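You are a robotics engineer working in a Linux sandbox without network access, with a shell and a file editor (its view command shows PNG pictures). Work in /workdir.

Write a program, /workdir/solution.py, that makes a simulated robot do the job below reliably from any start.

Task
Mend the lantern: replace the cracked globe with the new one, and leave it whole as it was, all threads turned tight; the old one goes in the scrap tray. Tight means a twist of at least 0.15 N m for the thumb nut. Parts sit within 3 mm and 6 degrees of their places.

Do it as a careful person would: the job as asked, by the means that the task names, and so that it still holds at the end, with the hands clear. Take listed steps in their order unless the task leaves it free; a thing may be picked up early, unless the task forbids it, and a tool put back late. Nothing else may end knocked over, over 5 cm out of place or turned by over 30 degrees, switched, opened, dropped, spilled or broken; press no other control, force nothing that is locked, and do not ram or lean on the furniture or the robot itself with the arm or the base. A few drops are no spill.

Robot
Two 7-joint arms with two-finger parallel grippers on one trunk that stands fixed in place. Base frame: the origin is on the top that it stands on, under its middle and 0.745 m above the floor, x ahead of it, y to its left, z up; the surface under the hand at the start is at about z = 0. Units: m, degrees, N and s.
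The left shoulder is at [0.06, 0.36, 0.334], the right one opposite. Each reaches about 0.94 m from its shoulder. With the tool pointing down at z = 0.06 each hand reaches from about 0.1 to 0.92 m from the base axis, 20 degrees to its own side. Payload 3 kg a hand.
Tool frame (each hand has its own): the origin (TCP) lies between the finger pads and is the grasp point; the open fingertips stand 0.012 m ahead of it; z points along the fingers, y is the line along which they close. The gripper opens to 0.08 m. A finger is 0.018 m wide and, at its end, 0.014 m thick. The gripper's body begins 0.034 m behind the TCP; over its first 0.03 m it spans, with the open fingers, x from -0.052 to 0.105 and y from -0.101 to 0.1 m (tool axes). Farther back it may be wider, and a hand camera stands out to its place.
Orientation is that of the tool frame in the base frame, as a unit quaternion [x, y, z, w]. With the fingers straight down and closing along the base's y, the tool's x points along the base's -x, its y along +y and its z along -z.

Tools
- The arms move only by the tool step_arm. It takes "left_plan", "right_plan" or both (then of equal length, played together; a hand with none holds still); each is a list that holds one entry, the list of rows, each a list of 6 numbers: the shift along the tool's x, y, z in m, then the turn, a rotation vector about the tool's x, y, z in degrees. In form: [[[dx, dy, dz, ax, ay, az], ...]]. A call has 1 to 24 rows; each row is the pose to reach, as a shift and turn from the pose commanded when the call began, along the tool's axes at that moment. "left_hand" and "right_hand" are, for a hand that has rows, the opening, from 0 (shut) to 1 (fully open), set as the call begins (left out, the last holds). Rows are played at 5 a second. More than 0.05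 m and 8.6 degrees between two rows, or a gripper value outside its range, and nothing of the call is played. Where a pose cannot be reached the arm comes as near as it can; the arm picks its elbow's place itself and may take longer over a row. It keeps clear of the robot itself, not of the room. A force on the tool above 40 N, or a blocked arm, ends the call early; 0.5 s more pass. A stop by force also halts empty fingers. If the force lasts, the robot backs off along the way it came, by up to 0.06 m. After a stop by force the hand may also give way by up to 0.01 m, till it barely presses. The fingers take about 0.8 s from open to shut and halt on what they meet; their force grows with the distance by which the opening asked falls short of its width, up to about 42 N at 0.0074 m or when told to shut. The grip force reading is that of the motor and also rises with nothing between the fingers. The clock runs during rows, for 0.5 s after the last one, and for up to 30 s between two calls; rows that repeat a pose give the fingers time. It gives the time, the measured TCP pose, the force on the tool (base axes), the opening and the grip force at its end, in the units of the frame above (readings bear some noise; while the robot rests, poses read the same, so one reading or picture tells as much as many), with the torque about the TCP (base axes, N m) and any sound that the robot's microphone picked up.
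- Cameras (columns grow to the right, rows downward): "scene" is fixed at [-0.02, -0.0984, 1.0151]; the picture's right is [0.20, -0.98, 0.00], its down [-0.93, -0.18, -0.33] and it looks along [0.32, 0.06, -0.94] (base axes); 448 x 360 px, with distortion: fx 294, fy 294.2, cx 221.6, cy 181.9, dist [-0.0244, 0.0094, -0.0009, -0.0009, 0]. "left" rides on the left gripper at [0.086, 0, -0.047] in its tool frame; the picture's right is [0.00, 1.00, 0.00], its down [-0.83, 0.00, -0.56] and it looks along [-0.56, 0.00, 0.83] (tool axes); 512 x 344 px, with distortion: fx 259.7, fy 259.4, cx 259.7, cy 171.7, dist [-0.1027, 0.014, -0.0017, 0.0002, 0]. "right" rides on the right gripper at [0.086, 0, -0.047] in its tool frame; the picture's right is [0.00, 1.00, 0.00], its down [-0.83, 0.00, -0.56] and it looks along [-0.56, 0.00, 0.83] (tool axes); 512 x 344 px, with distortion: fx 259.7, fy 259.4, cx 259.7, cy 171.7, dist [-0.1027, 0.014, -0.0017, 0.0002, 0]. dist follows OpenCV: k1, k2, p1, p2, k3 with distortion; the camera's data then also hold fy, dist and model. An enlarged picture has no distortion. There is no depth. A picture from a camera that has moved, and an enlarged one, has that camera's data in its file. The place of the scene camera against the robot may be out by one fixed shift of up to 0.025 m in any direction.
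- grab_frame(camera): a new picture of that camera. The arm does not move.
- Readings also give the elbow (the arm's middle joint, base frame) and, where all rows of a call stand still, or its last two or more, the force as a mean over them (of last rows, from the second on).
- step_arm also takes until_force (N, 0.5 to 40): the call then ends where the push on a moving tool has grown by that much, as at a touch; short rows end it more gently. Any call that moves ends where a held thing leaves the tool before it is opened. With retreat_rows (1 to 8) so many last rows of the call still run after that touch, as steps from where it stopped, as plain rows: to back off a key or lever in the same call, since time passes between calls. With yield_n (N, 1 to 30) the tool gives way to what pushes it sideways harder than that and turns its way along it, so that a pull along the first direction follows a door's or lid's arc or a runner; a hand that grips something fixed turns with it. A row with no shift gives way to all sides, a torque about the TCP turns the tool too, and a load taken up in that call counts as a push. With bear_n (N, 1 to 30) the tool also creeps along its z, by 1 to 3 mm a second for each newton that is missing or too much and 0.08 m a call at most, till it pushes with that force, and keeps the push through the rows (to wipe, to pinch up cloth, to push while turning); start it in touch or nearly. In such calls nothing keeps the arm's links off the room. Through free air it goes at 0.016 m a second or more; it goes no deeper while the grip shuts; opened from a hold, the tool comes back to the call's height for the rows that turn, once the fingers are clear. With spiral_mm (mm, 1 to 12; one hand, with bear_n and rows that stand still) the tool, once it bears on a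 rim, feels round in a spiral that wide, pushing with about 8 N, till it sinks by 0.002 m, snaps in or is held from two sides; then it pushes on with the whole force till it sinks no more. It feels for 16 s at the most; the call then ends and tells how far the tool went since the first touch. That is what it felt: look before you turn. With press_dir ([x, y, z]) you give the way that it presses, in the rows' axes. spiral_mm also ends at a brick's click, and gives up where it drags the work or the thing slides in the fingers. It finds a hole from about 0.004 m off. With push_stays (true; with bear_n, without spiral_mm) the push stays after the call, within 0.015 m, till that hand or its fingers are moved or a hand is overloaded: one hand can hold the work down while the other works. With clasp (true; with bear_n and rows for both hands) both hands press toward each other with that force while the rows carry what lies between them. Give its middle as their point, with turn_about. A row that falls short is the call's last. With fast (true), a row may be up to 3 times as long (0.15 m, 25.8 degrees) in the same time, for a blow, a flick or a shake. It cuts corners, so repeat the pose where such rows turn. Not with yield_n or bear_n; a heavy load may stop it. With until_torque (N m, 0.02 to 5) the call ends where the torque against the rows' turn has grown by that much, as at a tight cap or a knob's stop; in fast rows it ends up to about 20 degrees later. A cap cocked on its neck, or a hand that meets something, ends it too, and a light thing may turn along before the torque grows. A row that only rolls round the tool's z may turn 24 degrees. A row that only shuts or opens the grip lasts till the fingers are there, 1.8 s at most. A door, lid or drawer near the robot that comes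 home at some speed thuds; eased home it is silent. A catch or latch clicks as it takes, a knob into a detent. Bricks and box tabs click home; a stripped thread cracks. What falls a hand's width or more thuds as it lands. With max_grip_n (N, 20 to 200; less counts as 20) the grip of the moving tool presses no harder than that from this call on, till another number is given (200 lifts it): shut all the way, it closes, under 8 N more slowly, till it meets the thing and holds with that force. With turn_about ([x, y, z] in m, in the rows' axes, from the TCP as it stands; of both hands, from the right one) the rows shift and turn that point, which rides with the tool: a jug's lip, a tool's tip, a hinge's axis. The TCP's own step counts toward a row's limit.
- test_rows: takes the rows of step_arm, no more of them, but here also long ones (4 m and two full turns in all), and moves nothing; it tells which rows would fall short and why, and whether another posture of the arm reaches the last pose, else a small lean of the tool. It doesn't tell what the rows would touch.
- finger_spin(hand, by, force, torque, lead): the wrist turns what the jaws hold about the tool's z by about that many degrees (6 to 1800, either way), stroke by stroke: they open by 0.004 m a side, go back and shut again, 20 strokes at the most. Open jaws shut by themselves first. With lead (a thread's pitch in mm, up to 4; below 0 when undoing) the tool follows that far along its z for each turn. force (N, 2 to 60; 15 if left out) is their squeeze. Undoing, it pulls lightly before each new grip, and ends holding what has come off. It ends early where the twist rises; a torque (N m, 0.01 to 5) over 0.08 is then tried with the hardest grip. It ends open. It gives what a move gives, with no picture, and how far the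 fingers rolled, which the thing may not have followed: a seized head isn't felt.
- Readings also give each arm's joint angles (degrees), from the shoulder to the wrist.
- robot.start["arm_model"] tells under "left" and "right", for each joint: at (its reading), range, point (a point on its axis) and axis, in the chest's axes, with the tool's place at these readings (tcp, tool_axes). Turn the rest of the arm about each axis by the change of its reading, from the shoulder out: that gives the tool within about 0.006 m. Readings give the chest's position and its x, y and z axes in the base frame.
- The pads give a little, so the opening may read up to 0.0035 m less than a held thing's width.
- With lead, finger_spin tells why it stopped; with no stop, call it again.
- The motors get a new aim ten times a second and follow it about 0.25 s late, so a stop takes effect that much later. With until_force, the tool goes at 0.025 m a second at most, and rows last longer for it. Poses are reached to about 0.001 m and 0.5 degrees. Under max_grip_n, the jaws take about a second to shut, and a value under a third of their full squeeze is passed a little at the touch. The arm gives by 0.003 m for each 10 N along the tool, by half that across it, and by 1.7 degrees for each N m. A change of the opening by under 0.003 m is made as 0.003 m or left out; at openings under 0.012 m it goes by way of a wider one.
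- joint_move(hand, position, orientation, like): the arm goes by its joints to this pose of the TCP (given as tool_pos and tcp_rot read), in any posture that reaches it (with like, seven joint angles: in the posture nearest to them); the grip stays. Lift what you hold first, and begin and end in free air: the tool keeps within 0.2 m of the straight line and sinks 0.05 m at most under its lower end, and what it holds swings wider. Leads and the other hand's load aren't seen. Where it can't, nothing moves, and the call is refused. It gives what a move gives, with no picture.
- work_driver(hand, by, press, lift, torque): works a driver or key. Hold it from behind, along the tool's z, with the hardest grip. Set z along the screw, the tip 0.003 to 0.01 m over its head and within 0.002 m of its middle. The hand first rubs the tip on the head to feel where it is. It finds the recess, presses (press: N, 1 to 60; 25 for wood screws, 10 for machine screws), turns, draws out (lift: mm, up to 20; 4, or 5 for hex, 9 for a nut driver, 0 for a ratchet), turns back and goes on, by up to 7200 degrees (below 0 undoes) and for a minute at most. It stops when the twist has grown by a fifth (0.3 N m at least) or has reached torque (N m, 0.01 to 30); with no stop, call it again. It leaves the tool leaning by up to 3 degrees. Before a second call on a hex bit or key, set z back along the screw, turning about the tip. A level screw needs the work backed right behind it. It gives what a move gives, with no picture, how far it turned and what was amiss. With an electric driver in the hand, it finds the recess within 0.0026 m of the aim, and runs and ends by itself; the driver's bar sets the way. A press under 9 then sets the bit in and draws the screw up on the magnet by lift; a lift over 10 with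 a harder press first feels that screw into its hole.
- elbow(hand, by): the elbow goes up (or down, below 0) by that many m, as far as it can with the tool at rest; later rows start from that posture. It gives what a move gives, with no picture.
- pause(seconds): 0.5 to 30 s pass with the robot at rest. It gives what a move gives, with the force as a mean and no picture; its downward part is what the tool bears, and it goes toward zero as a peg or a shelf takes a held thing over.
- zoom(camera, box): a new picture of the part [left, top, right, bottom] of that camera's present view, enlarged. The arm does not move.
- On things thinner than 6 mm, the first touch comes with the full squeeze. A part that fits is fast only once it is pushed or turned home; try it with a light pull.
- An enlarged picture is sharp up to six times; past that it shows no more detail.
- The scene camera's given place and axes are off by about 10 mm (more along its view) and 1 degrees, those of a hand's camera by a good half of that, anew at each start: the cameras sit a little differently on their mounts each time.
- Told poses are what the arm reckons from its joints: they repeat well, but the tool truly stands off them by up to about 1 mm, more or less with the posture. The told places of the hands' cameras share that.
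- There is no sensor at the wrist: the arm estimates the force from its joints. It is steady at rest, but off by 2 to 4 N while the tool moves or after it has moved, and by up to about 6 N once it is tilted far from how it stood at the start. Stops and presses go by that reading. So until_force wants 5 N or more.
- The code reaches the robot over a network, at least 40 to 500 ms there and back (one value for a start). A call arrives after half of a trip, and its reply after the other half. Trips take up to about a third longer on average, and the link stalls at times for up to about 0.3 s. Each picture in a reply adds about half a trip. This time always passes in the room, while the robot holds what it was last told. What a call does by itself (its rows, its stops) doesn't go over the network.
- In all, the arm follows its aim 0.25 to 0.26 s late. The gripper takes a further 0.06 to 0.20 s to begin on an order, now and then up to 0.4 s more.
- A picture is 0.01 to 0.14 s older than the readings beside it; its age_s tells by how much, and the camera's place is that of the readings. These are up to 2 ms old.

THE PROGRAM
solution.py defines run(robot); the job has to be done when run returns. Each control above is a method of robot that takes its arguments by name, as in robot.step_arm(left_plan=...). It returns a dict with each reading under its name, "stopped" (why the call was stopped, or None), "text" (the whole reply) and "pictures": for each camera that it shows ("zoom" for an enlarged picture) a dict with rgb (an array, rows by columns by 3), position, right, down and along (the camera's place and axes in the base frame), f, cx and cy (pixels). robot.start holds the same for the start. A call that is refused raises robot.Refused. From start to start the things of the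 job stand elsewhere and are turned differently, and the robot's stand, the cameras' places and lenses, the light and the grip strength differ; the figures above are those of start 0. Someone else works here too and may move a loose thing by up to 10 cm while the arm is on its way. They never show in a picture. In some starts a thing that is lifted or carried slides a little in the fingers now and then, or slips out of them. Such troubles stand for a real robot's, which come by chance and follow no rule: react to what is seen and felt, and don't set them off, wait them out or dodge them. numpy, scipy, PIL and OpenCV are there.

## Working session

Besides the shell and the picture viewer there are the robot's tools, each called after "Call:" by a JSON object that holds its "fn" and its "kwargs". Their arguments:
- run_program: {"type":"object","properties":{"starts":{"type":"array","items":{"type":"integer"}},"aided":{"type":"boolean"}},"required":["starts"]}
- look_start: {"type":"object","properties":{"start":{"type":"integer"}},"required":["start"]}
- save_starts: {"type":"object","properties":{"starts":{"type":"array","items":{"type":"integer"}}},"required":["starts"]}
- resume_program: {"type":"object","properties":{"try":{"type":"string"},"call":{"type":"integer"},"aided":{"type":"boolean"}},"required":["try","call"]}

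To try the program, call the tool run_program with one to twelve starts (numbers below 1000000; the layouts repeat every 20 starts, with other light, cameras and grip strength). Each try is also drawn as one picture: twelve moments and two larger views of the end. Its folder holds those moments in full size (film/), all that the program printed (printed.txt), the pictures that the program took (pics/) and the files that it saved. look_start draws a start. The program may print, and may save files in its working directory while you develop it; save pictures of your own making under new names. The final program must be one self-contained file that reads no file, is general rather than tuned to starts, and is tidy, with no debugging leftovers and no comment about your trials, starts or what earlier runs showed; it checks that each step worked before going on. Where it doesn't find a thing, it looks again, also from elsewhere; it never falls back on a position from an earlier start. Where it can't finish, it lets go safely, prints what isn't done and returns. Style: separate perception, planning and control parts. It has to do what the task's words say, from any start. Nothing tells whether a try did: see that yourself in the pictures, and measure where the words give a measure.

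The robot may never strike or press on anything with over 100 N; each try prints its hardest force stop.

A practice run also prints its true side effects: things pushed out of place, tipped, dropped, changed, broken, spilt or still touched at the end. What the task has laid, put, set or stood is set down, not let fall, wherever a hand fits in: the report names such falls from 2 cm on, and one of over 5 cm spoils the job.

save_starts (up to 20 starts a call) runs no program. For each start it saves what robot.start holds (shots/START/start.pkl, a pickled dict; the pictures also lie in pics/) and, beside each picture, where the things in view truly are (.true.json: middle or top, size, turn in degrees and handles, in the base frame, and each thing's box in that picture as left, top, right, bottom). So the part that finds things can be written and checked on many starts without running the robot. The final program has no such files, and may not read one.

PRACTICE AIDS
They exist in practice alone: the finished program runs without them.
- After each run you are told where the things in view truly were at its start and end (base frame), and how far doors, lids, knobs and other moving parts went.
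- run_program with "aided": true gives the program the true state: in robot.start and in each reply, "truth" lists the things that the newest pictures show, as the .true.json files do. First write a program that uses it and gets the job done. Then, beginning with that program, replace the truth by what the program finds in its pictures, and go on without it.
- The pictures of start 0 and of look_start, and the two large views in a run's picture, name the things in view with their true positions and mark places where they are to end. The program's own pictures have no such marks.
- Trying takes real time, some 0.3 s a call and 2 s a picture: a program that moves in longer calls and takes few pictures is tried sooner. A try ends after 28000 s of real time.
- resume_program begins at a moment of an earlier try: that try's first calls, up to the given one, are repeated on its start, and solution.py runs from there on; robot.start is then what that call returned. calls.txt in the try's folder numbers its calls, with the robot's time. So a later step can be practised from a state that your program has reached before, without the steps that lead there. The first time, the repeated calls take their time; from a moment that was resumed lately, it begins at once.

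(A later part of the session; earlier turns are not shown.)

```bash
cd /workdir; ls; grep -nE "RIGHTED|NEAR STAND|FETCHED|tipped|test trouble|no spot|slipped" runs/060_start451/log.txt | head -50; cat dev/e20.py
```

```text
__pycache__
build.sh
candidate_039.py
candidate_050.py
candidate_053.py
dev
final.sh
mont.py
montage.py
my
pics
proven_028.py
proven_039.py
proven_053.py
runs
shots
solution.py
src
src_old
src_v1
src_v2
src_v3
src_v4
src_v5
src_v6
src_v7
src_v8
start0
35:RIGHTED True
47:NEAR STAND True
67:TROUBLE the hood slipped out of the fingers 870.2 
76:FETCHED hood True
91:no spot

def run(robot):
    """Resumed after the hood has landed on its side. Rights it, sets it close to the stand, sets a nut on its rim; fetches each."""
    robot.start['pictures']={n:robot.grab_frame(camera=n)['pictures'][n] for n in('left','right')}
    job=Job(robot); rng=np.random.default_rng(1)
    job.lantern.parts=[job.old]; job.arm=job.arms[0]; job.idle_turn=55; hood=job.hood
    job.arm.rise(0.3); job.search_lantern()
    job.nuts[0].pose,job.nuts[1].pose=upright([0.383,0.384,0.018]),upright([0.494,0.416,0.014])
    job.new.pose=upright(at(job.table.survey.white_globes()[0],0.079))
    hood.pose=upright([0.30,-0.02,0.041]); home=job.lantern.pose.position[:2]
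    log('RIGHTED',attempt(job,robot,lambda: job.put_aside(hood)))
    try:
        arm=job.arm; job.find_part(hood)
        yaw=[y for y in usable_yaws(arm,hood.pose.position,hood.pose.yaw+75,180) if job.table.clearance(hand_points(hood.pose.position,y,-22.5,0.04),job.obstacles(hood))>0.004 and job.gets_to(hood.pose.position,y,-22.5)][0]
        job.pick_up(hood,hood.pose,yaw,-22.5)
        log('NEAR STAND',job.set_down([(np.array([0.443,-0.05]),0.0)],0.0,'floor'))
    except (Trouble,IndexError) as t:
        log('test trouble',t); job.trouble=t
    log('FETCHED hood',attempt(job,robot,lambda: job.fetch(hood,job.lantern.pose.position),4))
    attempt(job,robot,lambda: job.put_aside(hood),4)
    nut=job.nuts[1]
    for n in range(2):
        try:
            job.find_part(nut); arm=job.arm; job.pick_up(nut,nut.pose,job.loose_grip(nut)[0],-20)
            for k in range(4000):
                xy=rng.uniform([0.12,-0.3],[0.6,0.45]); yaw=rng.choice(usable_yaws(arm,xy))+rng.uniform(-15,15); pos=at(xy,0.05)
                if job.table.survey.read(job.table.even,xy)<0.06 or length(xy-home)<0.14 or reach_margin(arm,[xy])<0.03: continue
                pts=hand_points(at(xy,0.02),yaw,62)
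                if job.table.survey.read(job.table.even,pts[pts[:,2]<0.02][:,:2]).min()<0.002: continue
                if job.table.clearance(pts,job.obstacles(nut))>0.01 and job.gets_to(pos,yaw,62): break
            else: log('no spot'); job.park(); break
            arm.travel(at(pos,job.clear_height()),yaw,62,job.clear_height()); arm.lower(pos); arm.touch_down(0.018)
            arm.held=None; arm.grip(0.05); arm.rise(0.24); arm.travel(arm.aim,arm.yaw,0)
            arm.reply=robot.pause(seconds=3); log('DROPPED',xy)
            nut.pose,nut.yaw=upright(at(xy,0.014)),None
        except Trouble as t:
            log('test trouble',t); job.trouble=t
        log('FETCHED nut',attempt(job,robot,lambda: job.fetch(nut,job.lantern.pose.position),5))
        attempt(job,robot,lambda: job.put_aside(nut),4)
```

```bash
cd /workdir; wc -l src/*; cat final.sh
```

```text
   116 src/00_head.py
   286 src/10_view.py
    97 src/12_shapes.py
   186 src/15_find.py
   182 src/20_plan.py
   236 src/30_arm.py
   906 src/40_job.py
  2009 total
#!/bin/bash
# final.sh: tidy build without debug hooks
python3 - <<'P'
import glob,re
parts=[''.join(l for l in open(f) if not l.rstrip().endswith('# DEBUG')).strip('\n') for f in sorted(glob.glob('src/*.py'))]
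open('solution.py','w').write('\n\n\n'.join(parts)+'\n')
P
python3 -m py_compile solution.py && python3 dev/lint.py solution.py; grep -n "DBG\|debug\|log(\"\|show(\|truth\|open(" solution.py; wc -l solution.py; awk 'length>135' solution.py | wc -l
```

```bash
cd /workdir; cut -c1-220 runs/060_start451/log.txt; ls runs/060_start451
```

```text
   scores [0.36 0.21 0.12]
  #4 [575] lantern? sup 0.74 [264.8  86.5  -3.3] yaw 57.1 tilt 0.8 
calibrate 0.77 [-0.0013 -0.0036 -0.0053 -0.6022  0.3795  0.3439] [ 0.2664  0.0888 -0.    ] 57.30418928835916 0.00029116228086655763
calibrate 0.69 [ 0.0005  0.0001 -0.0028 -0.5214 -0.1518  1.2863] [ 0.2674  0.0848 -0.    ] 56.18119251000834 0.00031473720781720956
calibrate 0.85 [ 0.0001  0.0004 -0.0026 -0.4628  0.1601  0.8007] [0.2678 0.0847 0.0001] 56.74203127222691 0.00037206828865370237
   scores [0.69 0.6  0.58 0.56 0.52 0.48 0.47 0.45 0.44 0.44 0.42 0.4  0.4  0.38 0.34 0.32 0.29 0.28 0.26 0.25 0.25]
   scores [ 0.85  0.54  0.32  0.26 21.  ]
  #8 [593] hood sup 0.30 [298.5 -20.3  36.1] yaw -25.0 tilt 0.1 
  #9 [593] lying sup 0.39 [263.3 -39.   25.4] yaw 35.9 tilt 52.8 
[ 0.2584 -0.0234  0.013 ] -72.44599048241695 0.0
   truth 
share 0.0
   scores [0.84 0.46 0.33 0.3  0.16]
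  #13 [626] hood sup 0.28 [374.3 -99.   35. ] yaw 11.2 tilt 0.0 
  #14 [626] lying sup 0.78 [369.1 -90.4  28.5] yaw -162.9 tilt 52.0 
[ 0.3784 -0.1036  0.0159] 125.51488069016048 0.05446084216237068
   truth 
share 0.401028037071228
come over [ 0.4127 -0.079   0.048 ] 35.51488069016048 -15.0
   truth lan hood [0.376, -0.1, 0.02] -162.0 t128
ear pinched 0.005 [-1.9  1.3  1.6]
   truth lan hood [0.383, -0.117, 0.034] -144.0 t90
ear lifted 0.005 [-1.1  0.   0.6]
   truth lan hood [0.382, -0.117, 0.054] -144.0 t90
gripped 0.005 [-0.9  0.1  0.5] 669.0
ear shut 0.005 [-0.9  0.1  0.5]
   truth lan hood [0.382, -0.117, 0.054] -144.0 t90
lay flat [ 0.414 -0.288] -120.0 [ 0.379  -0.3165  0.051 ] [ 0.3787 -0.317   0.0512] [-0.8  1.5  0.3] None
   truth lan hood [0.387, -0.267, 0.044] 64.0 t64
  #17 [698] hood sup 0.72 [ 393.9 -286.6   40.2] yaw 23.2 tilt 0.1 
laid Pose(position=array([ 0.3939, -0.2866,  0.0402]), axes=array([[ 0.919 , -0.3943,  0.    ],
       [ 0.3943,  0.919 ,  0.    ],
       [ 0.    ,  0.    ,  1.    ]])) None
   truth lan hood [0.394, -0.287, 0.021] 24.0 t0
RIGHTED True
  #18 [703] hood sup 0.71 [ 394.1 -286.9   40.2] yaw 23.3 tilt 0.1 
  #19 [723] hood sup 0.84 [ 394.  -286.7   40.2] yaw 23.4 tilt 0.2 
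gripped 0.021 [-1.1 -0.6 -0.4] 730.8
pull hood [-1.1  0.6 -0.3] 0.021
pull hood [0.  1.8 0.7] 0.021
  #20 [740] held hood sup 0.82 [441.2 -50.  204.9] yaw 104.9 tilt 0.4 in hand [ 0.  -0.4 -0.1] pitch -22.7 gap 0.021
spot [ 0.443 -0.05 ] 0.0 None
  ~[760.5] l [ 0.4438 -0.0496  0.0446] yaw 0 err [0.3 0.2 8.6] F [-2.1, 0.1, 0.9] Tz -0.09 gap 0.021 q7 91.3 stopped in row 16 (left hand): the force on the tool changed by as much as was asked; the commanded pose now l 
  #21 [760] held hood sup 0.74 [443.6 -50.3  40.5] yaw 102.7 tilt 0.5 in hand [ 1.8 -0.7  3.6] pitch -22.8 gap 0.021
down hood True -0.5 [-2.1  0.1  0.9]
  #22 [765] hood sup 0.82 [443.6 -49.7  40.6] yaw 102.1 tilt 0.3 
NEAR STAND True
  #23 [769] hood sup 0.81 [443.4 -49.7  40.3] yaw 102.1 tilt 0.1 
grip hood [ 0.4434 -0.0497] (np.float64(12.085412061014495), -22.5)
  #24 [788] hood sup 0.73 [443.6 -49.8  40.4] yaw 102.0 tilt 0.2 
gripped 0.0211 [-0.7 -0.4  0.3] 796.5
pull hood [ 0.3  0.5 -0.4] 0.0211
pull hood [-0.5  0.3 -0.3] 0.0211
  #25 [807] held hood sup 0.86 [ 398.2 -302.8  204.7] yaw -29.9 tilt 1.1 in hand [ 0.1 -0.3  0.6] pitch -22.2 gap 0.0211
spot [ 0.398 -0.304] -120.0 None
  ~[828.8] l [ 0.3986 -0.304   0.0409] yaw -120 err [0.7 0.1 4.3] F [-2.6, 2.0, 2.2] Tz 0.07 gap 0.0211 q7 -61.9 stopped in row 20 (left hand): the force on the tool changed by as much as was asked; the commanded pose no
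  #26 [829] held hood sup 0.81 [ 398.4 -303.7   40.3] yaw -29.8 tilt 0.2 in hand [ 0.4 -0.3  0.5] pitch -22.1 gap 0.0211
down hood True -0.7 [-2.6  2.   2.2]
  #27 [833] hood sup 0.80 [ 398.2 -304.1   40.1] yaw -29.7 tilt 0.3 
  #28 [838] hood sup 0.75 [ 398.2 -304.7   40.1] yaw -29.9 tilt 0.1 
grip hood [ 0.3982 -0.3047] (np.float64(-119.89785834133386), 0.0)
  #29 [857] hood sup 0.86 [ 398.  -303.9   40.1] yaw -29.9 tilt 0.1 
gripped 0.0213 [-0.8 -0.4  0.7] 864.6
pull hood [ 0.7  0.3 -2.2] 0.0213
pull hood [ 0.6  0.3 -2.3] 0.0213
  ~[870.2] l [ 0.3979 -0.3039  0.1985] yaw -120 err [ 0.2 -0.2 -2.8] F [-0.4, 0.0, 0.0] Tz -0.31 gap 0.0 q7 -48.0 stopped in row 5 (left hand): the held thing left the tool; the commanded pose is now the measured one {'h
TROUBLE the hood slipped out of the fingers 870.2 
   truth lan base [0.268, 0.084, 0.071] -123.0 t0 | lan hood [0.383, -0.319, 0.021] -49.0 t1 | craglobe [0.268, 0.083, 0.09] -123.0 t0
  #30 [875] hood sup 0.74 [ 382.9 -319.4   40.2] yaw -50.2 tilt 0.1 
  #31 [883] hood sup 0.72 [ 383.  -319.6   40.3] yaw -50.2 tilt 0.1 
grip hood [ 0.383  -0.3196] (np.float64(-140.17381907120077), 0.0)
  #32 [902] hood sup 0.82 [ 382.8 -318.9   40.1] yaw -50.1 tilt 0.1 
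gripped 0.0213 [-0.5  0.8  1.5] 912.8
pull hood [ 0.2 -0.4 -1.6] 0.0213
pull hood [ 0.  -1.  -2.3] 0.0213
FETCHED hood True
  #33 [921] held hood sup 0.87 [ 414.1 -271.9  203.9] yaw -30.3 tilt 0.1 in hand [ 0.1 -0.4 -2.7] pitch -0.4 gap 0.0213
spot [ 0.414 -0.272] -120.0 None
  ~[942.3] l [ 0.4146 -0.2723  0.0376] yaw -120 err [-0.2 -0.   4.3] F [-1.1, 1.6, 1.6] Tz 0.01 gap 0.0213 q7 -47.4 stopped in row 22 (left hand): the force on the tool changed by as much as was asked; the commanded pose
  #34 [942] held hood sup 0.80 [ 414.4 -271.8   40.5] yaw -29.9 tilt 0.2 in hand [ 0.4 -0.5 -2.9] pitch -0.1 gap 0.0213
down hood True -0.5 [-1.1  1.6  1.6]
  #35 [946] hood sup 0.80 [ 413.8 -271.4   39.1] yaw -30.0 tilt 0.1 
   over the stand [  0.5027   0.411    0.2    -30.       0.    ] 0.0
   over the stand [  0.5027   0.411    0.2    -30.       0.    ] 0.0
  #36 [955] thumb nut sup 0.83 [494.5 416.5  12.7] yaw -0.0 tilt 0.0 
boss 0.0036031364
  #38 [972] thumb nut sup 0.91 [493.7 416.3  13.7] yaw -0.0 tilt 0.2 
gripped 0.0238 [-0.3  0.8  1.4] 979.6
pull thumb nut [-1.3 -1.1 -0.8] 0.0238
pull thumb nut [-1.4 -0.6 -1.5] 0.0238
no spot
  #39 [994] held thumb nut sup 0.97 [ 317.4 -319.9  194.8] yaw 45.0 tilt 0.0 in hand [ 2.  -0.4  4.3] pitch -20.0 gap 0.0237
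spot [ 0.318 -0.32 ] 0.0 1.0
  ~[1017.1] l [ 0.3187 -0.3197  0.0188] yaw 0 err [0.3 0.2 5. ] F [-1.2, -0.1, 0.9] Tz -0.11 gap 0.0237 q7 79.0 stopped in row 20 (left hand): the force on the tool changed by as much as was asked; the commanded pose now
  #40 [1017] held thumb nut sup 0.96 [ 317.8 -320.1   14.2] yaw 45.0 tilt 0.3 in hand [ 2.4 -0.4  4. ] pitch -19.7 gap 0.0237
down thumb nut True 0.2 [-1.2 -0.1  0.9]
  #41 [1021] thumb nut sup 0.82 [ 318.4 -319.9   14.3] yaw 45.0 tilt 0.1 
calls.txt
film
film.png
log.txt
pics
printed.txt
solution.py
views.pkl
```

```bash
cd /workdir; cat src/40_job.py | sed -n 1,470p
```

```text
# ======================================================================================
# The job
# ======================================================================================

SPIN_GRIP = 0.0055          # TCP over a nut's top while it is turned
SPIN_OPENING = 0.032
TWIST_STEP = 6.0            # between two looks while a nut is tightened
FINGER_TIGHT = 0.38         # N m, about the most that the fingers can give
HEIGHT_DOUBT = 0.0008       # by so much the camera may misjudge a part's height; a nut's counted turns are finer
STILL_FAST = 6.2            # N, a pull that no free part needs, and that is less than the lantern's weight


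class Bench:
    """Looking at, fetching and setting down the things on the table."""

    def __init__(self, robot):
        self.arms = [Arm(robot, name) for name in ("left", "right")]
        self.nuts = [Part("thumb nut", NUT, "brass", x, NUT_TOP) for x in POSTS]
        self.hood = Part("hood", HOOD, "paint", 0, HOOD_TOP)
        self.old = Part("cracked globe", GLOBE, "yellow", 0, GLOBE_TOP)
        self.new = Part("new globe", GLOBE, "white", 0, GLOBE_TOP)
        self.parts = self.nuts + [self.hood, self.old, self.new]
        self.lantern = Lantern(self.nuts + [self.hood, self.old])
        self.arm = self.table = self.scrap = self.idle_turn = self.trouble = None
        self.surveys = 0
        self.failed = []        # (xy, yaw) at which a part could not be found, taken or set down

    # ---- arms ----

    @property
    def other_arm(self):
        return next(arm for arm in self.arms if arm is not self.arm)

    def use(self, arm, work):
        """Makes an arm the working one, and turns the other's shoulder narrow side on to the work."""
        idle = next(one for one in self.arms if one is not arm)
        turn = float(np.clip(10 - idle.side * idle.azimuth(np.asarray(work)), 10, 55))
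        if not self.arm:
            for one in self.arms:
                one.rise(0.39)
        elif arm is not self.arm:
            self.withdraw()
        if arm is not self.arm or (abs(turn - self.idle_turn) > 10 and length(work[:2] - idle.shoulder) < 0.33):
            idle.posture([turn, -15, -turn - 55, 110, 0, 75, -45])
            self.idle_turn = turn
        if arm is not self.arm:
            arm.posture(READY)
            self.arm = arm
        if arm.wood is None:
            arm.wood = table_colour([arm.look()])
        if self.lantern.pose and not arm.mount.proven:
            self.search_lantern()

    def withdraw(self):
        position = np.array([0.32, 0.08 * self.arm.side, 0.4])
        self.arm.travel(position, nearest_yaw(self.arm, position, self.arm.yaw), height=self.clear_height())

    def arm_for(self, places):
        """The arm that suits some places best; the working one unless it is cramped."""
        return max(self.arms, key=lambda arm: min(reach_margin(arm, places), 0.025) + 0.005 * (arm is self.arm))

    def clear_height(self):
        """The TCP height at which the hand, with what it holds, passes over everything."""
        return max(CLEAR, (HOOD_TOP if self.hood in self.lantern.parts else STUD_TOP) + 0.022 + self.arm.hang)

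    def obstacles(self, but):
        loose = [part for part in self.parts if part.pose is not None and part is not but]
        found = [Obstacle(part.pose.position[:2], part.kind.radius, part.pose.position[2]) for part in loose]
        for x, radius, top in [(0, TANK_RADIUS, TANK_TOP), (0, DOME_RADIUS, HOOD_TOP)] + [(x, NUT_RADIUS, HOOD_TOP) for x in POSTS]:
            found.append(Obstacle(self.lantern.pose.carry([x, 0, 0])[:2], radius, top))
        return found

    def failures(self, xy):
        return sum(length(xy - tried) < 0.025 for tried, _ in self.failed)

    # ---- looking ----

    def look_round(self):
        """Surveys the whole table, each time from other places."""
        arm, views = self.arm, []
        ahead, aside, yaw = ((0.35, 0.0, 0), (0.36, -0.05, 15), (0.38, 0.04, -15))[self.surveys % 3]
        self.surveys += 1
        across = sorted((0.33, 0.06, -0.2), key=lambda y: abs(arm.side * y - arm.aim[1]))
        for y in sorted(across, reverse=across[0] > 0):
            arm.travel(np.array([ahead, arm.side * (y + aside), 0.45]), arm.side * yaw, 30, height=self.clear_height())
            DBG["tag"] = "survey"  # DEBUG
            views.append(arm.look())
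            if arm.held:
                views[-1].block(arm.held.hull(arm.pose @ arm.held.in_hand))
        arm.wood = table_colour(views)
        survey = Survey(views, arm.wood)
        self.table, self.scrap = Table(survey), survey.scrap_tray() or self.scrap
        for one in self.arms:
            one.table = self.table
        return survey

    def hover(self, point, yaws, above, back=0.02, pitch=0.0):
        """Goes to look at a point, with the first of the yaws that is in reach. Returns whether one was."""
        arm = self.arm
        for yaw in yaws:
            position = viewpoint(arm, point, yaw, above, back)
            room = self.table.stand_gap(hand_points(position, yaw, pitch))
            if room > 0.004 and arm.reaches(arm.route(position, yaw, pitch, self.clear_height())):
                arm.travel(position, yaw, pitch, self.clear_height())
                return True
        return False

    def calibrate(self, sighting, guess):
        """Learns how the camera sits on the hand from more views of the lantern. Returns the lantern's pose, or None."""
        arm, sightings = self.arm, [sighting]
        guess, misfit = arm.mount.learn(sightings, guess)
        yaw = usable_yaws(arm, guess.position, guess.yaw + 90, 180, 55)[0]
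        side = 1 if yaw < arm.yaw else -1
        for turn, pitch in ((50, 0), (0, 15), (-50, 0), (-25, 0), (0, 0), (25, 0)):
            if len(sightings) < 4 and self.hover(at(guess.position, NUT_TOP), [yaw + side * turn], 0.056, 0.01 + 0.003 * pitch, pitch):
                DBG["tag"] = "calibrate"  # DEBUG
                view = arm.look(guess.carry(np.concatenate([circle(point, 0.015) for point in sighting.points[::10]])))
                found = sight(view, sighting.shape, guess, 0.015, 0.005, 3, 1.0, sighting.covers)
                if found.good:
                    sightings.append(found)
                    guess, misfit = arm.mount.learn(sightings, guess)
                log("calibrate", round(found.support, 2), arm.mount.error, guess.position, guess.yaw, misfit)  # DEBUG
        arm.mount.proven = len(sightings) > 2 and misfit < 0.0007
        return guess if arm.mount.proven else None

    def see_lantern(self, view, reach, turn, sure=False):
        """Updates the lantern's pose from a view. Returns whether it was found; with sure, only by a fit beyond doubt."""
        lantern, part = self.lantern, self.arm.held
        shape, covers = lantern.model()
        if part:
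            covers.append((part.shape, lantern.pose.inverse() @ view.carrier @ part.in_hand))
        guess = upright(at(lantern.pose.position, 0), lantern.pose.yaw)
        found = sight(view, shape, guess, reach, 0.0, turn, covers=covers)
        debug_sight("lantern", found, self.arm)  # DEBUG
        if not found.good or (sure and found.support < 0.68):
            return False
        lantern.pose = upright(found.position, found.pose.yaw)
        return True

    def inspect_lantern(self, xy):
        """Looks for the lantern near xy, whichever way it is turned. Returns whether it was found."""
        arm, lantern = self.arm, self.lantern
        if not self.hover(at(xy, NUT_TOP), usable_yaws(arm, xy), 0.14):
            return False
        DBG["tag"] = "find"  # DEBUG
        view, (shape, covers), yaw = arm.look(), lantern.model(), lantern.pose.yaw if lantern.pose else 0.0
        rise, lean = (0.0, 0.15) if arm.mount.proven else (0.015, 1.5)
        ends_differ = sum(nut in lantern.parts for nut in self.nuts) == 1
        found = max((sight(view, shape, upright(at(xy, 0), yaw + turn), 0.03, rise, 90, lean, covers)
                     for turn in (0, 180)[:1 + ends_differ]), key=lambda sighting: sighting.support)
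        debug_sight("lantern?", found, arm)  # DEBUG
        pose = upright(at(found.position, 0), found.pose.yaw) if found.good else None
        if pose and not arm.mount.proven:
            pose = self.calibrate(found, pose)
        lantern.pose = pose or lantern.pose
        return pose is not None

    def search_lantern(self):
        """Looks for the lantern where it last was, and then all over the table."""
        if self.lantern.pose and self.inspect_lantern(self.lantern.pose.position[:2]):
            return
        if not any(self.inspect_lantern(xy) for xy in self.look_round().lanterns()):
            raise Trouble("the lantern was not found")

    def overlook_lantern(self, turn, yaw=None, sure=False):
        """A close look at the lantern, which may have swung round a post by turn. Returns whether it was found."""
        arm, pose = self.arm, self.lantern.pose
        yaw = nearest_yaw(arm, pose.position, pose.yaw + 90, 180) if yaw is None else yaw
        above = self.clear_height() + 0.006 - NUT_TOP
        arm.travel(viewpoint(arm, at(pose.position, NUT_TOP), yaw, above), yaw, height=self.clear_height() - 0.015)
        DBG["tag"] = "overview"  # DEBUG
        return self.see_lantern(arm.look(), 0.008 + POSTS[0] * math.radians(turn), turn, sure)

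    def find_lantern(self, turn=9.0, yaw=None):
        """Where it has swung far round a nut, that nut still fits its old pose; so with a nut on it the fit has to be sure."""
        if not self.overlook_lantern(turn, yaw, any(nut in self.lantern.parts for nut in self.nuts)):
            self.search_lantern()
            if not self.overlook_lantern(4.0):
                raise Trouble("the lantern is not where it just was")

    def see_part(self, part, guess, reach, turn=4.0, rise=0.004, lean=0.15):
        """A close look at an upright part. Returns its pose, or None."""
        covers = []
        if length((guess.position - self.lantern.pose.position)[:2]) < TANK_RADIUS:
            covers = [(BASE_SHAPE, guess.inverse() @ self.lantern.pose)]
        DBG["tag"] = "part"  # DEBUG
        view = self.arm.look(part.hull(guess, reach + 0.003))
        found = sight(view, part.shape, guess, reach, rise, 0 if part.kind.round else turn, lean, covers)
        debug_sight(part.name, found, self.arm)  # DEBUG
        return upright(found.position, found.pose.yaw) if found.good and found.distinct else None

    def see_on_lantern(self, part):
        """Looks whether a part that was let go over its place is on the lantern. Returns its pose there, or None."""
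        lantern = self.lantern
        seat = lantern.pose @ upright(part.seat)
        self.arm.travel(seat.position + UP * 0.055, self.work_yaw(part), height=seat.position[2] + 0.055)
        pose = (self.see_part(part, lantern.place(part), 0.003)
                or self.see_part(part, seat @ upright(UP * 0.008), 0.008, 12, 0.009, 3.0))
        lantern.parts = [other for other in lantern.parts if other is not part] + [part] * bool(pose)
        if pose:
            part.pose, rise = None, max(pose.position[2] - seat.position[2], 0.0)
            part.rise = rise if abs(rise - part.rise) > 2 * HEIGHT_DOUBT else part.rise
        else:
            part.pose, part.yaw = upright(at(seat.position, part.kind.height), seat.yaw), None
        return pose

    def inspect_part(self, part, guess):
        """Looks for a loose part near a guess. Returns whether it was found."""
        xy = guess.position[:2]
        self.use(self.arm_for([xy]), xy)
        yaws = sorted(usable_yaws(self.arm, xy), key=lambda yaw: part.yaw is not None and abs(yaw - part.yaw))
        if not self.hover(at(xy, CLEAR), yaws, 0, 0.01):
            return False
        pose = self.see_part(part, guess, 0.02, 90)
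        if pose and part in self.nuts and part.yaw is None:     # it has fallen
            part.kind = UPTURNED_NUT if shows_boss(self.arm.look(part.hull(pose, 0.02)), pose.position) else NUT
        if pose and abs(pose.position[2] - part.kind.height - TRAY_FLOOR / 2) < 0.006:
            part.pose, part.lying = pose, None
            return True
        return self.see_lying(part, xy)

    def see_lying(self, part, xy):
        """A close look for a part that has fallen over. Returns whether it was found."""
        DBG["tag"] = "lying"  # DEBUG
        kind = part.kind
        view = self.arm.look(circle(at(xy, min(kind.radius, DOME_RADIUS)), max(kind.height / 2, kind.radius) + 0.035))
        found = sight_lying(view, kind, xy)
        middle = found.pose.carry(-UP * kind.height / 2)
        debug_sight("lying", found, self.arm); log(middle, bearing(found.pose.axes[:, 2]), share_of(view, self.arm.wood, part.material, middle, kind.height / 4)); show(self.arm, part.name)  # DEBUG
        spot, radius, least = (found.position, DOME_RADIUS, 0.1) if kind is HOOD else (middle, kind.height / 4, 0.6)
        log('share', share_of(view, self.arm.wood, part.material, spot, radius))  # DEBUG
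        if not found.good or (share_of(view, self.arm.wood, part.material, spot, radius) or 0) < least:
            return False
        part.pose, part.lying = upright(middle + UP * kind.radius), found.pose
        return True

    def likely_places(self, part, survey):
        radius, least = (DOME_RADIUS, 0.12) if part is self.hood else (part.kind.radius, 0.3)
        others, last = self.obstacles(part), (part.pose or self.lantern.pose).position[:2]
        places = [xy for xy in survey.blobs(part.material, 0.6 * part.kind.height, radius, least)
                  if all(length(xy - other.xy) > 0.8 * other.radius for other in others) and survey.read(self.table.stand, xy) > 0]
        return (survey.white_globes() if part is self.new else []) + sorted(places, key=lambda xy: length(xy - last))

    def find_part(self, part):
        """Looks at a loose part from above; where it is not in its place, all over the table."""
        if part.pose is not None and self.inspect_part(part, part.pose):
            return
        for xy in sorted(self.likely_places(part, self.look_round()), key=self.failures):
            self.failed.append((xy, 0.0))
            if self.inspect_part(part, upright(at(xy, part.kind.height), part.pose.yaw if part.pose else 0.0)):
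                self.failed.pop()
                return
        raise Trouble(f"the {part.name} was not found")

    def see_held(self, view):
        """Updates how the held part sits in the fingers."""
        part = self.arm.held
        found = sight_held(view, part)
        debug_sight("held " + part.name, found, self.arm, view.carrier.inverse() @ found.pose)  # DEBUG
        if not found.good:
            raise Trouble(f"the {part.name} is not as it was in the fingers")
        part.in_hand = view.carrier.inverse() @ found.pose
        return found.pose

    # ---- picking up and setting down ----

    def gets_to(self, position, yaw, pitch=0.0, swing=0.0):
        """Whether the tool gets down to a pose and can swing there."""
        arm, height = self.arm, self.clear_height()
        goals = arm.route(at(position, height), yaw, pitch, height)
        goals += [arm.goal(at(position, z), yaw, pitch) for z in np.linspace(height, position[2], 15)]
        return arm.reaches(goals + [arm.goal(position - UP * 0.006, yaw + turn, pitch) for turn in (-swing, swing)])

    def work_yaw(self, part, swing=0.0):
        """The yaw for a part's place on the lantern: the fingers close along the posts' line on the hood, else across it."""
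        top = self.lantern.place(part).position
        for yaw in usable_yaws(self.arm, top, self.lantern.pose.yaw + 90 * (part is self.hood), 180, swing + 10):
            if self.gets_to(grip_position(part.kind, top), yaw, 0.0, swing):
                return yaw
        raise Trouble(f"the place of the {part.name} is out of reach")

    def loose_grip(self, part):
        """The yaw and pitch at which to take a loose part, or None. Grips that it can be fitted with come first."""
        arm, kind, pose = self.arm, part.kind, part.pose
        yaws, ranked = usable_yaws(arm, pose.position, 0.0 if kind.round else pose.yaw + 90, 15), []
        for pitch in (0.0, -LEAN, LEAN, -1.5 * LEAN):
            for cost, yaw in self.table.grips(arm, kind, pose.position, yaws, pitch, self.obstacles(part)):
                cost += 0.4 * (pitch / LEAN) ** 2 + abs(yaw - (arm.yaw if part.yaw is None else part.yaw)) / 1000
                cost += 0.3 * sum(length(xy - pose.position[:2]) < 0.015 and abs(wrap(yaw - tried, 180)) < 45
                                  for xy, tried in self.failed)
                if not kind.round:
                    same_way_round = usable_yaws(arm, self.lantern.pose.position, yaw + self.lantern.pose.yaw - pose.yaw, 360)
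                    cost += 0.6 * (abs(wrap(yaw - pose.yaw - 90, 180)) > 5) + 0.3 * (not same_way_round)
                ranked.append((cost, yaw, pitch))
        for _, yaw, pitch in sorted(ranked):
            if self.gets_to(grip_position(kind, pose.position, pitch), yaw, pitch):
                return yaw, pitch
        return None

    def pick_up(self, part, guess, yaw, pitch=0.0):
        arm, kind = self.arm, part.kind
        arm.travel(at(guess.position, CLEAR), yaw, pitch, CLEAR, opening=kind.opening)
        arm.lower(guess.position + UP * 0.035)
        pose = self.see_part(part, guess, 0.005)
        if pose is None:
            raise Trouble(f"the {part.name} is not where it just was")
        arm.centre_on(pose.position + UP * 0.03, yaw if kind.round else yaw + wrap(pose.yaw - guess.yaw, 180))
        arm.lower(grip_position(kind, pose.position, pitch))
        arm.centre_on(grip_position(kind, pose.position, pitch))
        part.in_hand = arm.pose.inverse() @ pose
        if not arm.shut_on(part):
            raise Trouble(f"the fingers missed the {part.name}")
        before, start = arm.force, arm.aim
        if kind is NUT and part in self.lantern.parts and DBG.get("alarms"): before = before + UP * DBG["alarms"].pop(0)  # DEBUG
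        for height in (0.006, 0.009):
            arm.go(arm.goal(start + UP * height), step=0.003, settle=1)
            log("pull", part.name, arm.force - before, arm.gap)  # DEBUG
            if (before - arm.force)[2] > STILL_FAST:
                arm.go(arm.goal(start), step=0.003, settle=1)
                part.rise = min(part.rise, THREAD_LENGTH - THREAD_PITCH / 2)
                raise Trouble(f"the {part.name} does not come off")
        arm.held, part.pose = part, None
        if part in self.lantern.parts:
            self.lantern.parts.remove(part)
        arm.go(arm.goal(start + UP * 0.025), step=0.008)
        arm.rise(self.clear_height())

    def pick_up_lying(self, globe):
        """Takes a lying globe near one end. It then sits askew in the fingers, and comes upright as it is set down."""
        for arm in (self.arm, self.other_arm):
            self.use(arm, globe.pose.position)
            for end, position, yaw, pitch in lying_grips(arm, globe.lying):
                room = self.table.clearance(hand_points(position, yaw, pitch), self.obstacles(globe))
                log("lying grip", arm.name, position, yaw, pitch, room)  # DEBUG
                if room > 0.004 and self.gets_to(position, yaw, pitch):
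                    arm.travel(at(position, CLEAR), yaw, pitch, CLEAR, opening=0.08)
                    arm.lower(position)
                    globe.in_hand = Pose(position, tool_axes(yaw, pitch)).inverse() @ end
                    if not arm.shut_on(globe):
                        raise Trouble(f"the fingers missed the {globe.name}")
                    arm.held, globe.pose, globe.lying = globe, None, None
                    return arm.rise(self.clear_height())
        raise Trouble(f"there is no room to take the {globe.name}")

    def come_over(self, part, positions):
        """Brings the open fingers over a lying part, to close about along its axis, with room for the hand at the positions."""
        arm, opening = self.arm, part.kind.opening
        square = bearing(part.lying.axes[:, 2]) + 90
        for yaw, pitch in [(yaw, pitch) for turn, pitch in itertools.product((0, -20, 20), (0.0, -LEAN, LEAN))
                           for yaw in usable_yaws(arm, positions[0], square + turn, 180)]:
            points = np.concatenate([hand_points(position, yaw, pitch, opening) for position in positions])
            if self.table.clearance(points, self.obstacles(part)) > 0.004 and self.gets_to(positions[0], yaw, pitch):
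                log("come over", positions[0], yaw, pitch)  # DEBUG
                return arm.travel(at(positions[0], CLEAR), yaw, pitch, CLEAR, opening=opening)
        raise Trouble(f"there is no room to right the {part.name}")

    def tip_over(self, nut):
        """Pushes a nut that stands on its rim with the inside of a finger, so that it comes to rest on its boss."""
        arm, top = self.arm, nut.pose.position
        self.come_over(nut, [top, *nut_push(nut.lying)[:2]])
        arm.lower(top + UP * 0.05)
        if not self.see_lying(nut, top[:2]):
            raise Trouble("the thumb nut is not where it just was")
        start, end, rest = nut_push(nut.lying)
        arm.centre_on(at(start, arm.aim[2]), tolerance=0.002)
        arm.lower(start)
        show(arm, "thumb nut")  # DEBUG
        arm.go(arm.goal(end), step=0.002)
        arm.rise(CLEAR)
        nut.pose, nut.yaw = upright(rest), None
        self.find_part(nut)
        log("tipped", nut.pose.position, nut.kind is NUT, nut.lying); show(arm, "thumb nut")  # DEBUG
        if nut.lying:
            raise Trouble("the thumb nut still stands on its rim")

    def pick_up_by_ear(self, hood):
        """Takes a lying hood by its upper ear. The pinch sets it on edge, and square to the fingers, as it leaves the table."""
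        arm, (position, pose) = self.arm, ear_grip(hood.lying)
        self.come_over(hood, [position])
        arm.lower(position)
        hood.in_hand = Pose(position, tool_axes(arm.yaw + wrap(pose.yaw - arm.yaw, 180), arm.pitch)).inverse() @ pose
        show(arm, "lantern hood")  # DEBUG
        arm.grip(0.0, max_grip_n=20)
        log("ear pinched", arm.gap, arm.force); show(arm, "lantern hood")  # DEBUG
        arm.go(arm.goal(position + UP * 0.02), step=0.004)
        log("ear lifted", arm.gap, arm.force); show(arm, "lantern hood")  # DEBUG
        if not arm.shut_on(hood):
            arm.grip(HOOD.opening)
            raise Trouble("the fingers missed the hood's ear")
        log("ear shut", arm.gap, arm.force); DBG["tag"] = "ear"; arm.look(); show(arm, "lantern hood")  # DEBUG
        arm.held, hood.pose = hood, None
        arm.rise(self.clear_height())

    def lay_flat(self, spots):
        """Leans a hood that is held on edge over the first spot that has room for it, and lets it settle on its foot."""
        arm, hood = self.arm, self.arm.held
        for xy, yaw in sorted(spots, key=lambda spot: self.failures(spot[0])):
            position, yaw, pitch = carrying_pose(hood, at(xy, HOOD_HEIGHT), yaw)
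            lean = rotation(TIPPING * tool_axes(yaw, pitch) @ hood.in_hand.axes[:, 0])
            low = at(position, 0.85 * position[2])
            points = low + hand_points(np.zeros(3), yaw, pitch) @ lean.T
            if self.table.clearance(points, self.obstacles(hood)) < 0.01 or not self.gets_to(low, yaw, pitch):
                continue
            self.failed.append((xy, yaw))
            arm.travel(at(position, self.clear_height()), yaw, pitch, self.clear_height(), step=0.03)
            above = arm.pose
            arm.glide(Pose(above.position, lean @ above.axes), 0.01)
            arm.glide(Pose(low + UP * 0.04, lean @ above.axes), 0.005, until_force=12)
            arm.glide(Pose(low, lean @ above.axes), 0.002, until_force=8)
            log("lay flat", xy, yaw, low, arm.pose.position, arm.force, arm.reply["stopped"]); DBG["tag"] = "ear"; arm.look(); show(arm, "lantern hood")  # DEBUG
            down = arm.pose.position[2] < low[2] + 0.025
            if down:
                arm.held, hood.pose, hood.lying, hood.yaw = None, upright(at(xy, HOOD_HEIGHT)), None, None
                arm.grip(0.08)
                self.failed.pop()
            arm.glide(above, 0.015)
            if not down:
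                return False
            self.find_part(hood)
            log("laid", hood.pose, hood.lying); show(arm, "lantern hood")  # DEBUG
            if hood.lying:
                raise Trouble("the hood still lies on its side")
            return True
        return False

    def bring_down(self, top, yaw, tolerance):
        """Lowers the held part, which hangs just above its place, till it rests with its top at a position."""
        arm, part = self.arm, self.arm.held
        for _ in range(4):
            before = arm.pose.position[2]
            bears = arm.touch_down(carrying_pose(part, top, yaw)[0][2])
            DBG["tag"] = "down"  # DEBUG
            over = self.see_held(arm.look()).position[2] - top[2]
            log("down", part.name, bears, round(over * 1000, 1), arm.force)  # DEBUG
            if bears and tolerance[0] < over < tolerance[1]:
                return
            if over < tolerance[0] or before - arm.pose.position[2] < 0.0003:
                break
        raise Trouble(f"the {part.name} does not rest in its place")

    def let_go(self):
        arm, part = self.arm, self.arm.held
        pose = arm.pose @ part.in_hand
        arm.held = None
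        arm.grip(part.kind.opening)
        return upright(pose.position, pose.yaw)

    def set_down(self, spots, floor, material):
        """Sets the held part on the first of the spots (xy, yaw) that is in reach and that the camera shows to be bare."""
        arm, part = self.arm, self.arm.held
        for xy, yaw in sorted(spots, key=lambda spot: self.failures(spot[0])):
            top = at(xy, floor + part.kind.height)
            position, yaw, pitch = carrying_pose(part, top, yaw)
            if not self.gets_to(position, yaw, pitch):
                continue
            self.failed.append((xy, yaw))
            arm.travel(at(position, self.clear_height()), yaw, pitch, self.clear_height(), step=0.03)
            DBG["tag"] = "spot"  # DEBUG
            view = arm.look()
            view.block(part.hull(self.see_held(view)))
            share = share_of(view, arm.wood, material, at(xy, floor), part.kind.radius + 0.012)
            log("spot", xy, yaw, share)  # DEBUG
            if share is not None and share < 0.85:
                return False
            arm.centre_on(*carrying_pose(part, at(xy, (view.carrier @ part.in_hand).position[2]), yaw), tolerance=0.003)
            arm.lower(carrying_pose(part, top + UP * 0.011, yaw)[0])
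            self.bring_down(top, yaw, (-0.003, TRAY_FLOOR + 0.002))
            part.pose, part.yaw = self.let_go(), yaw
```

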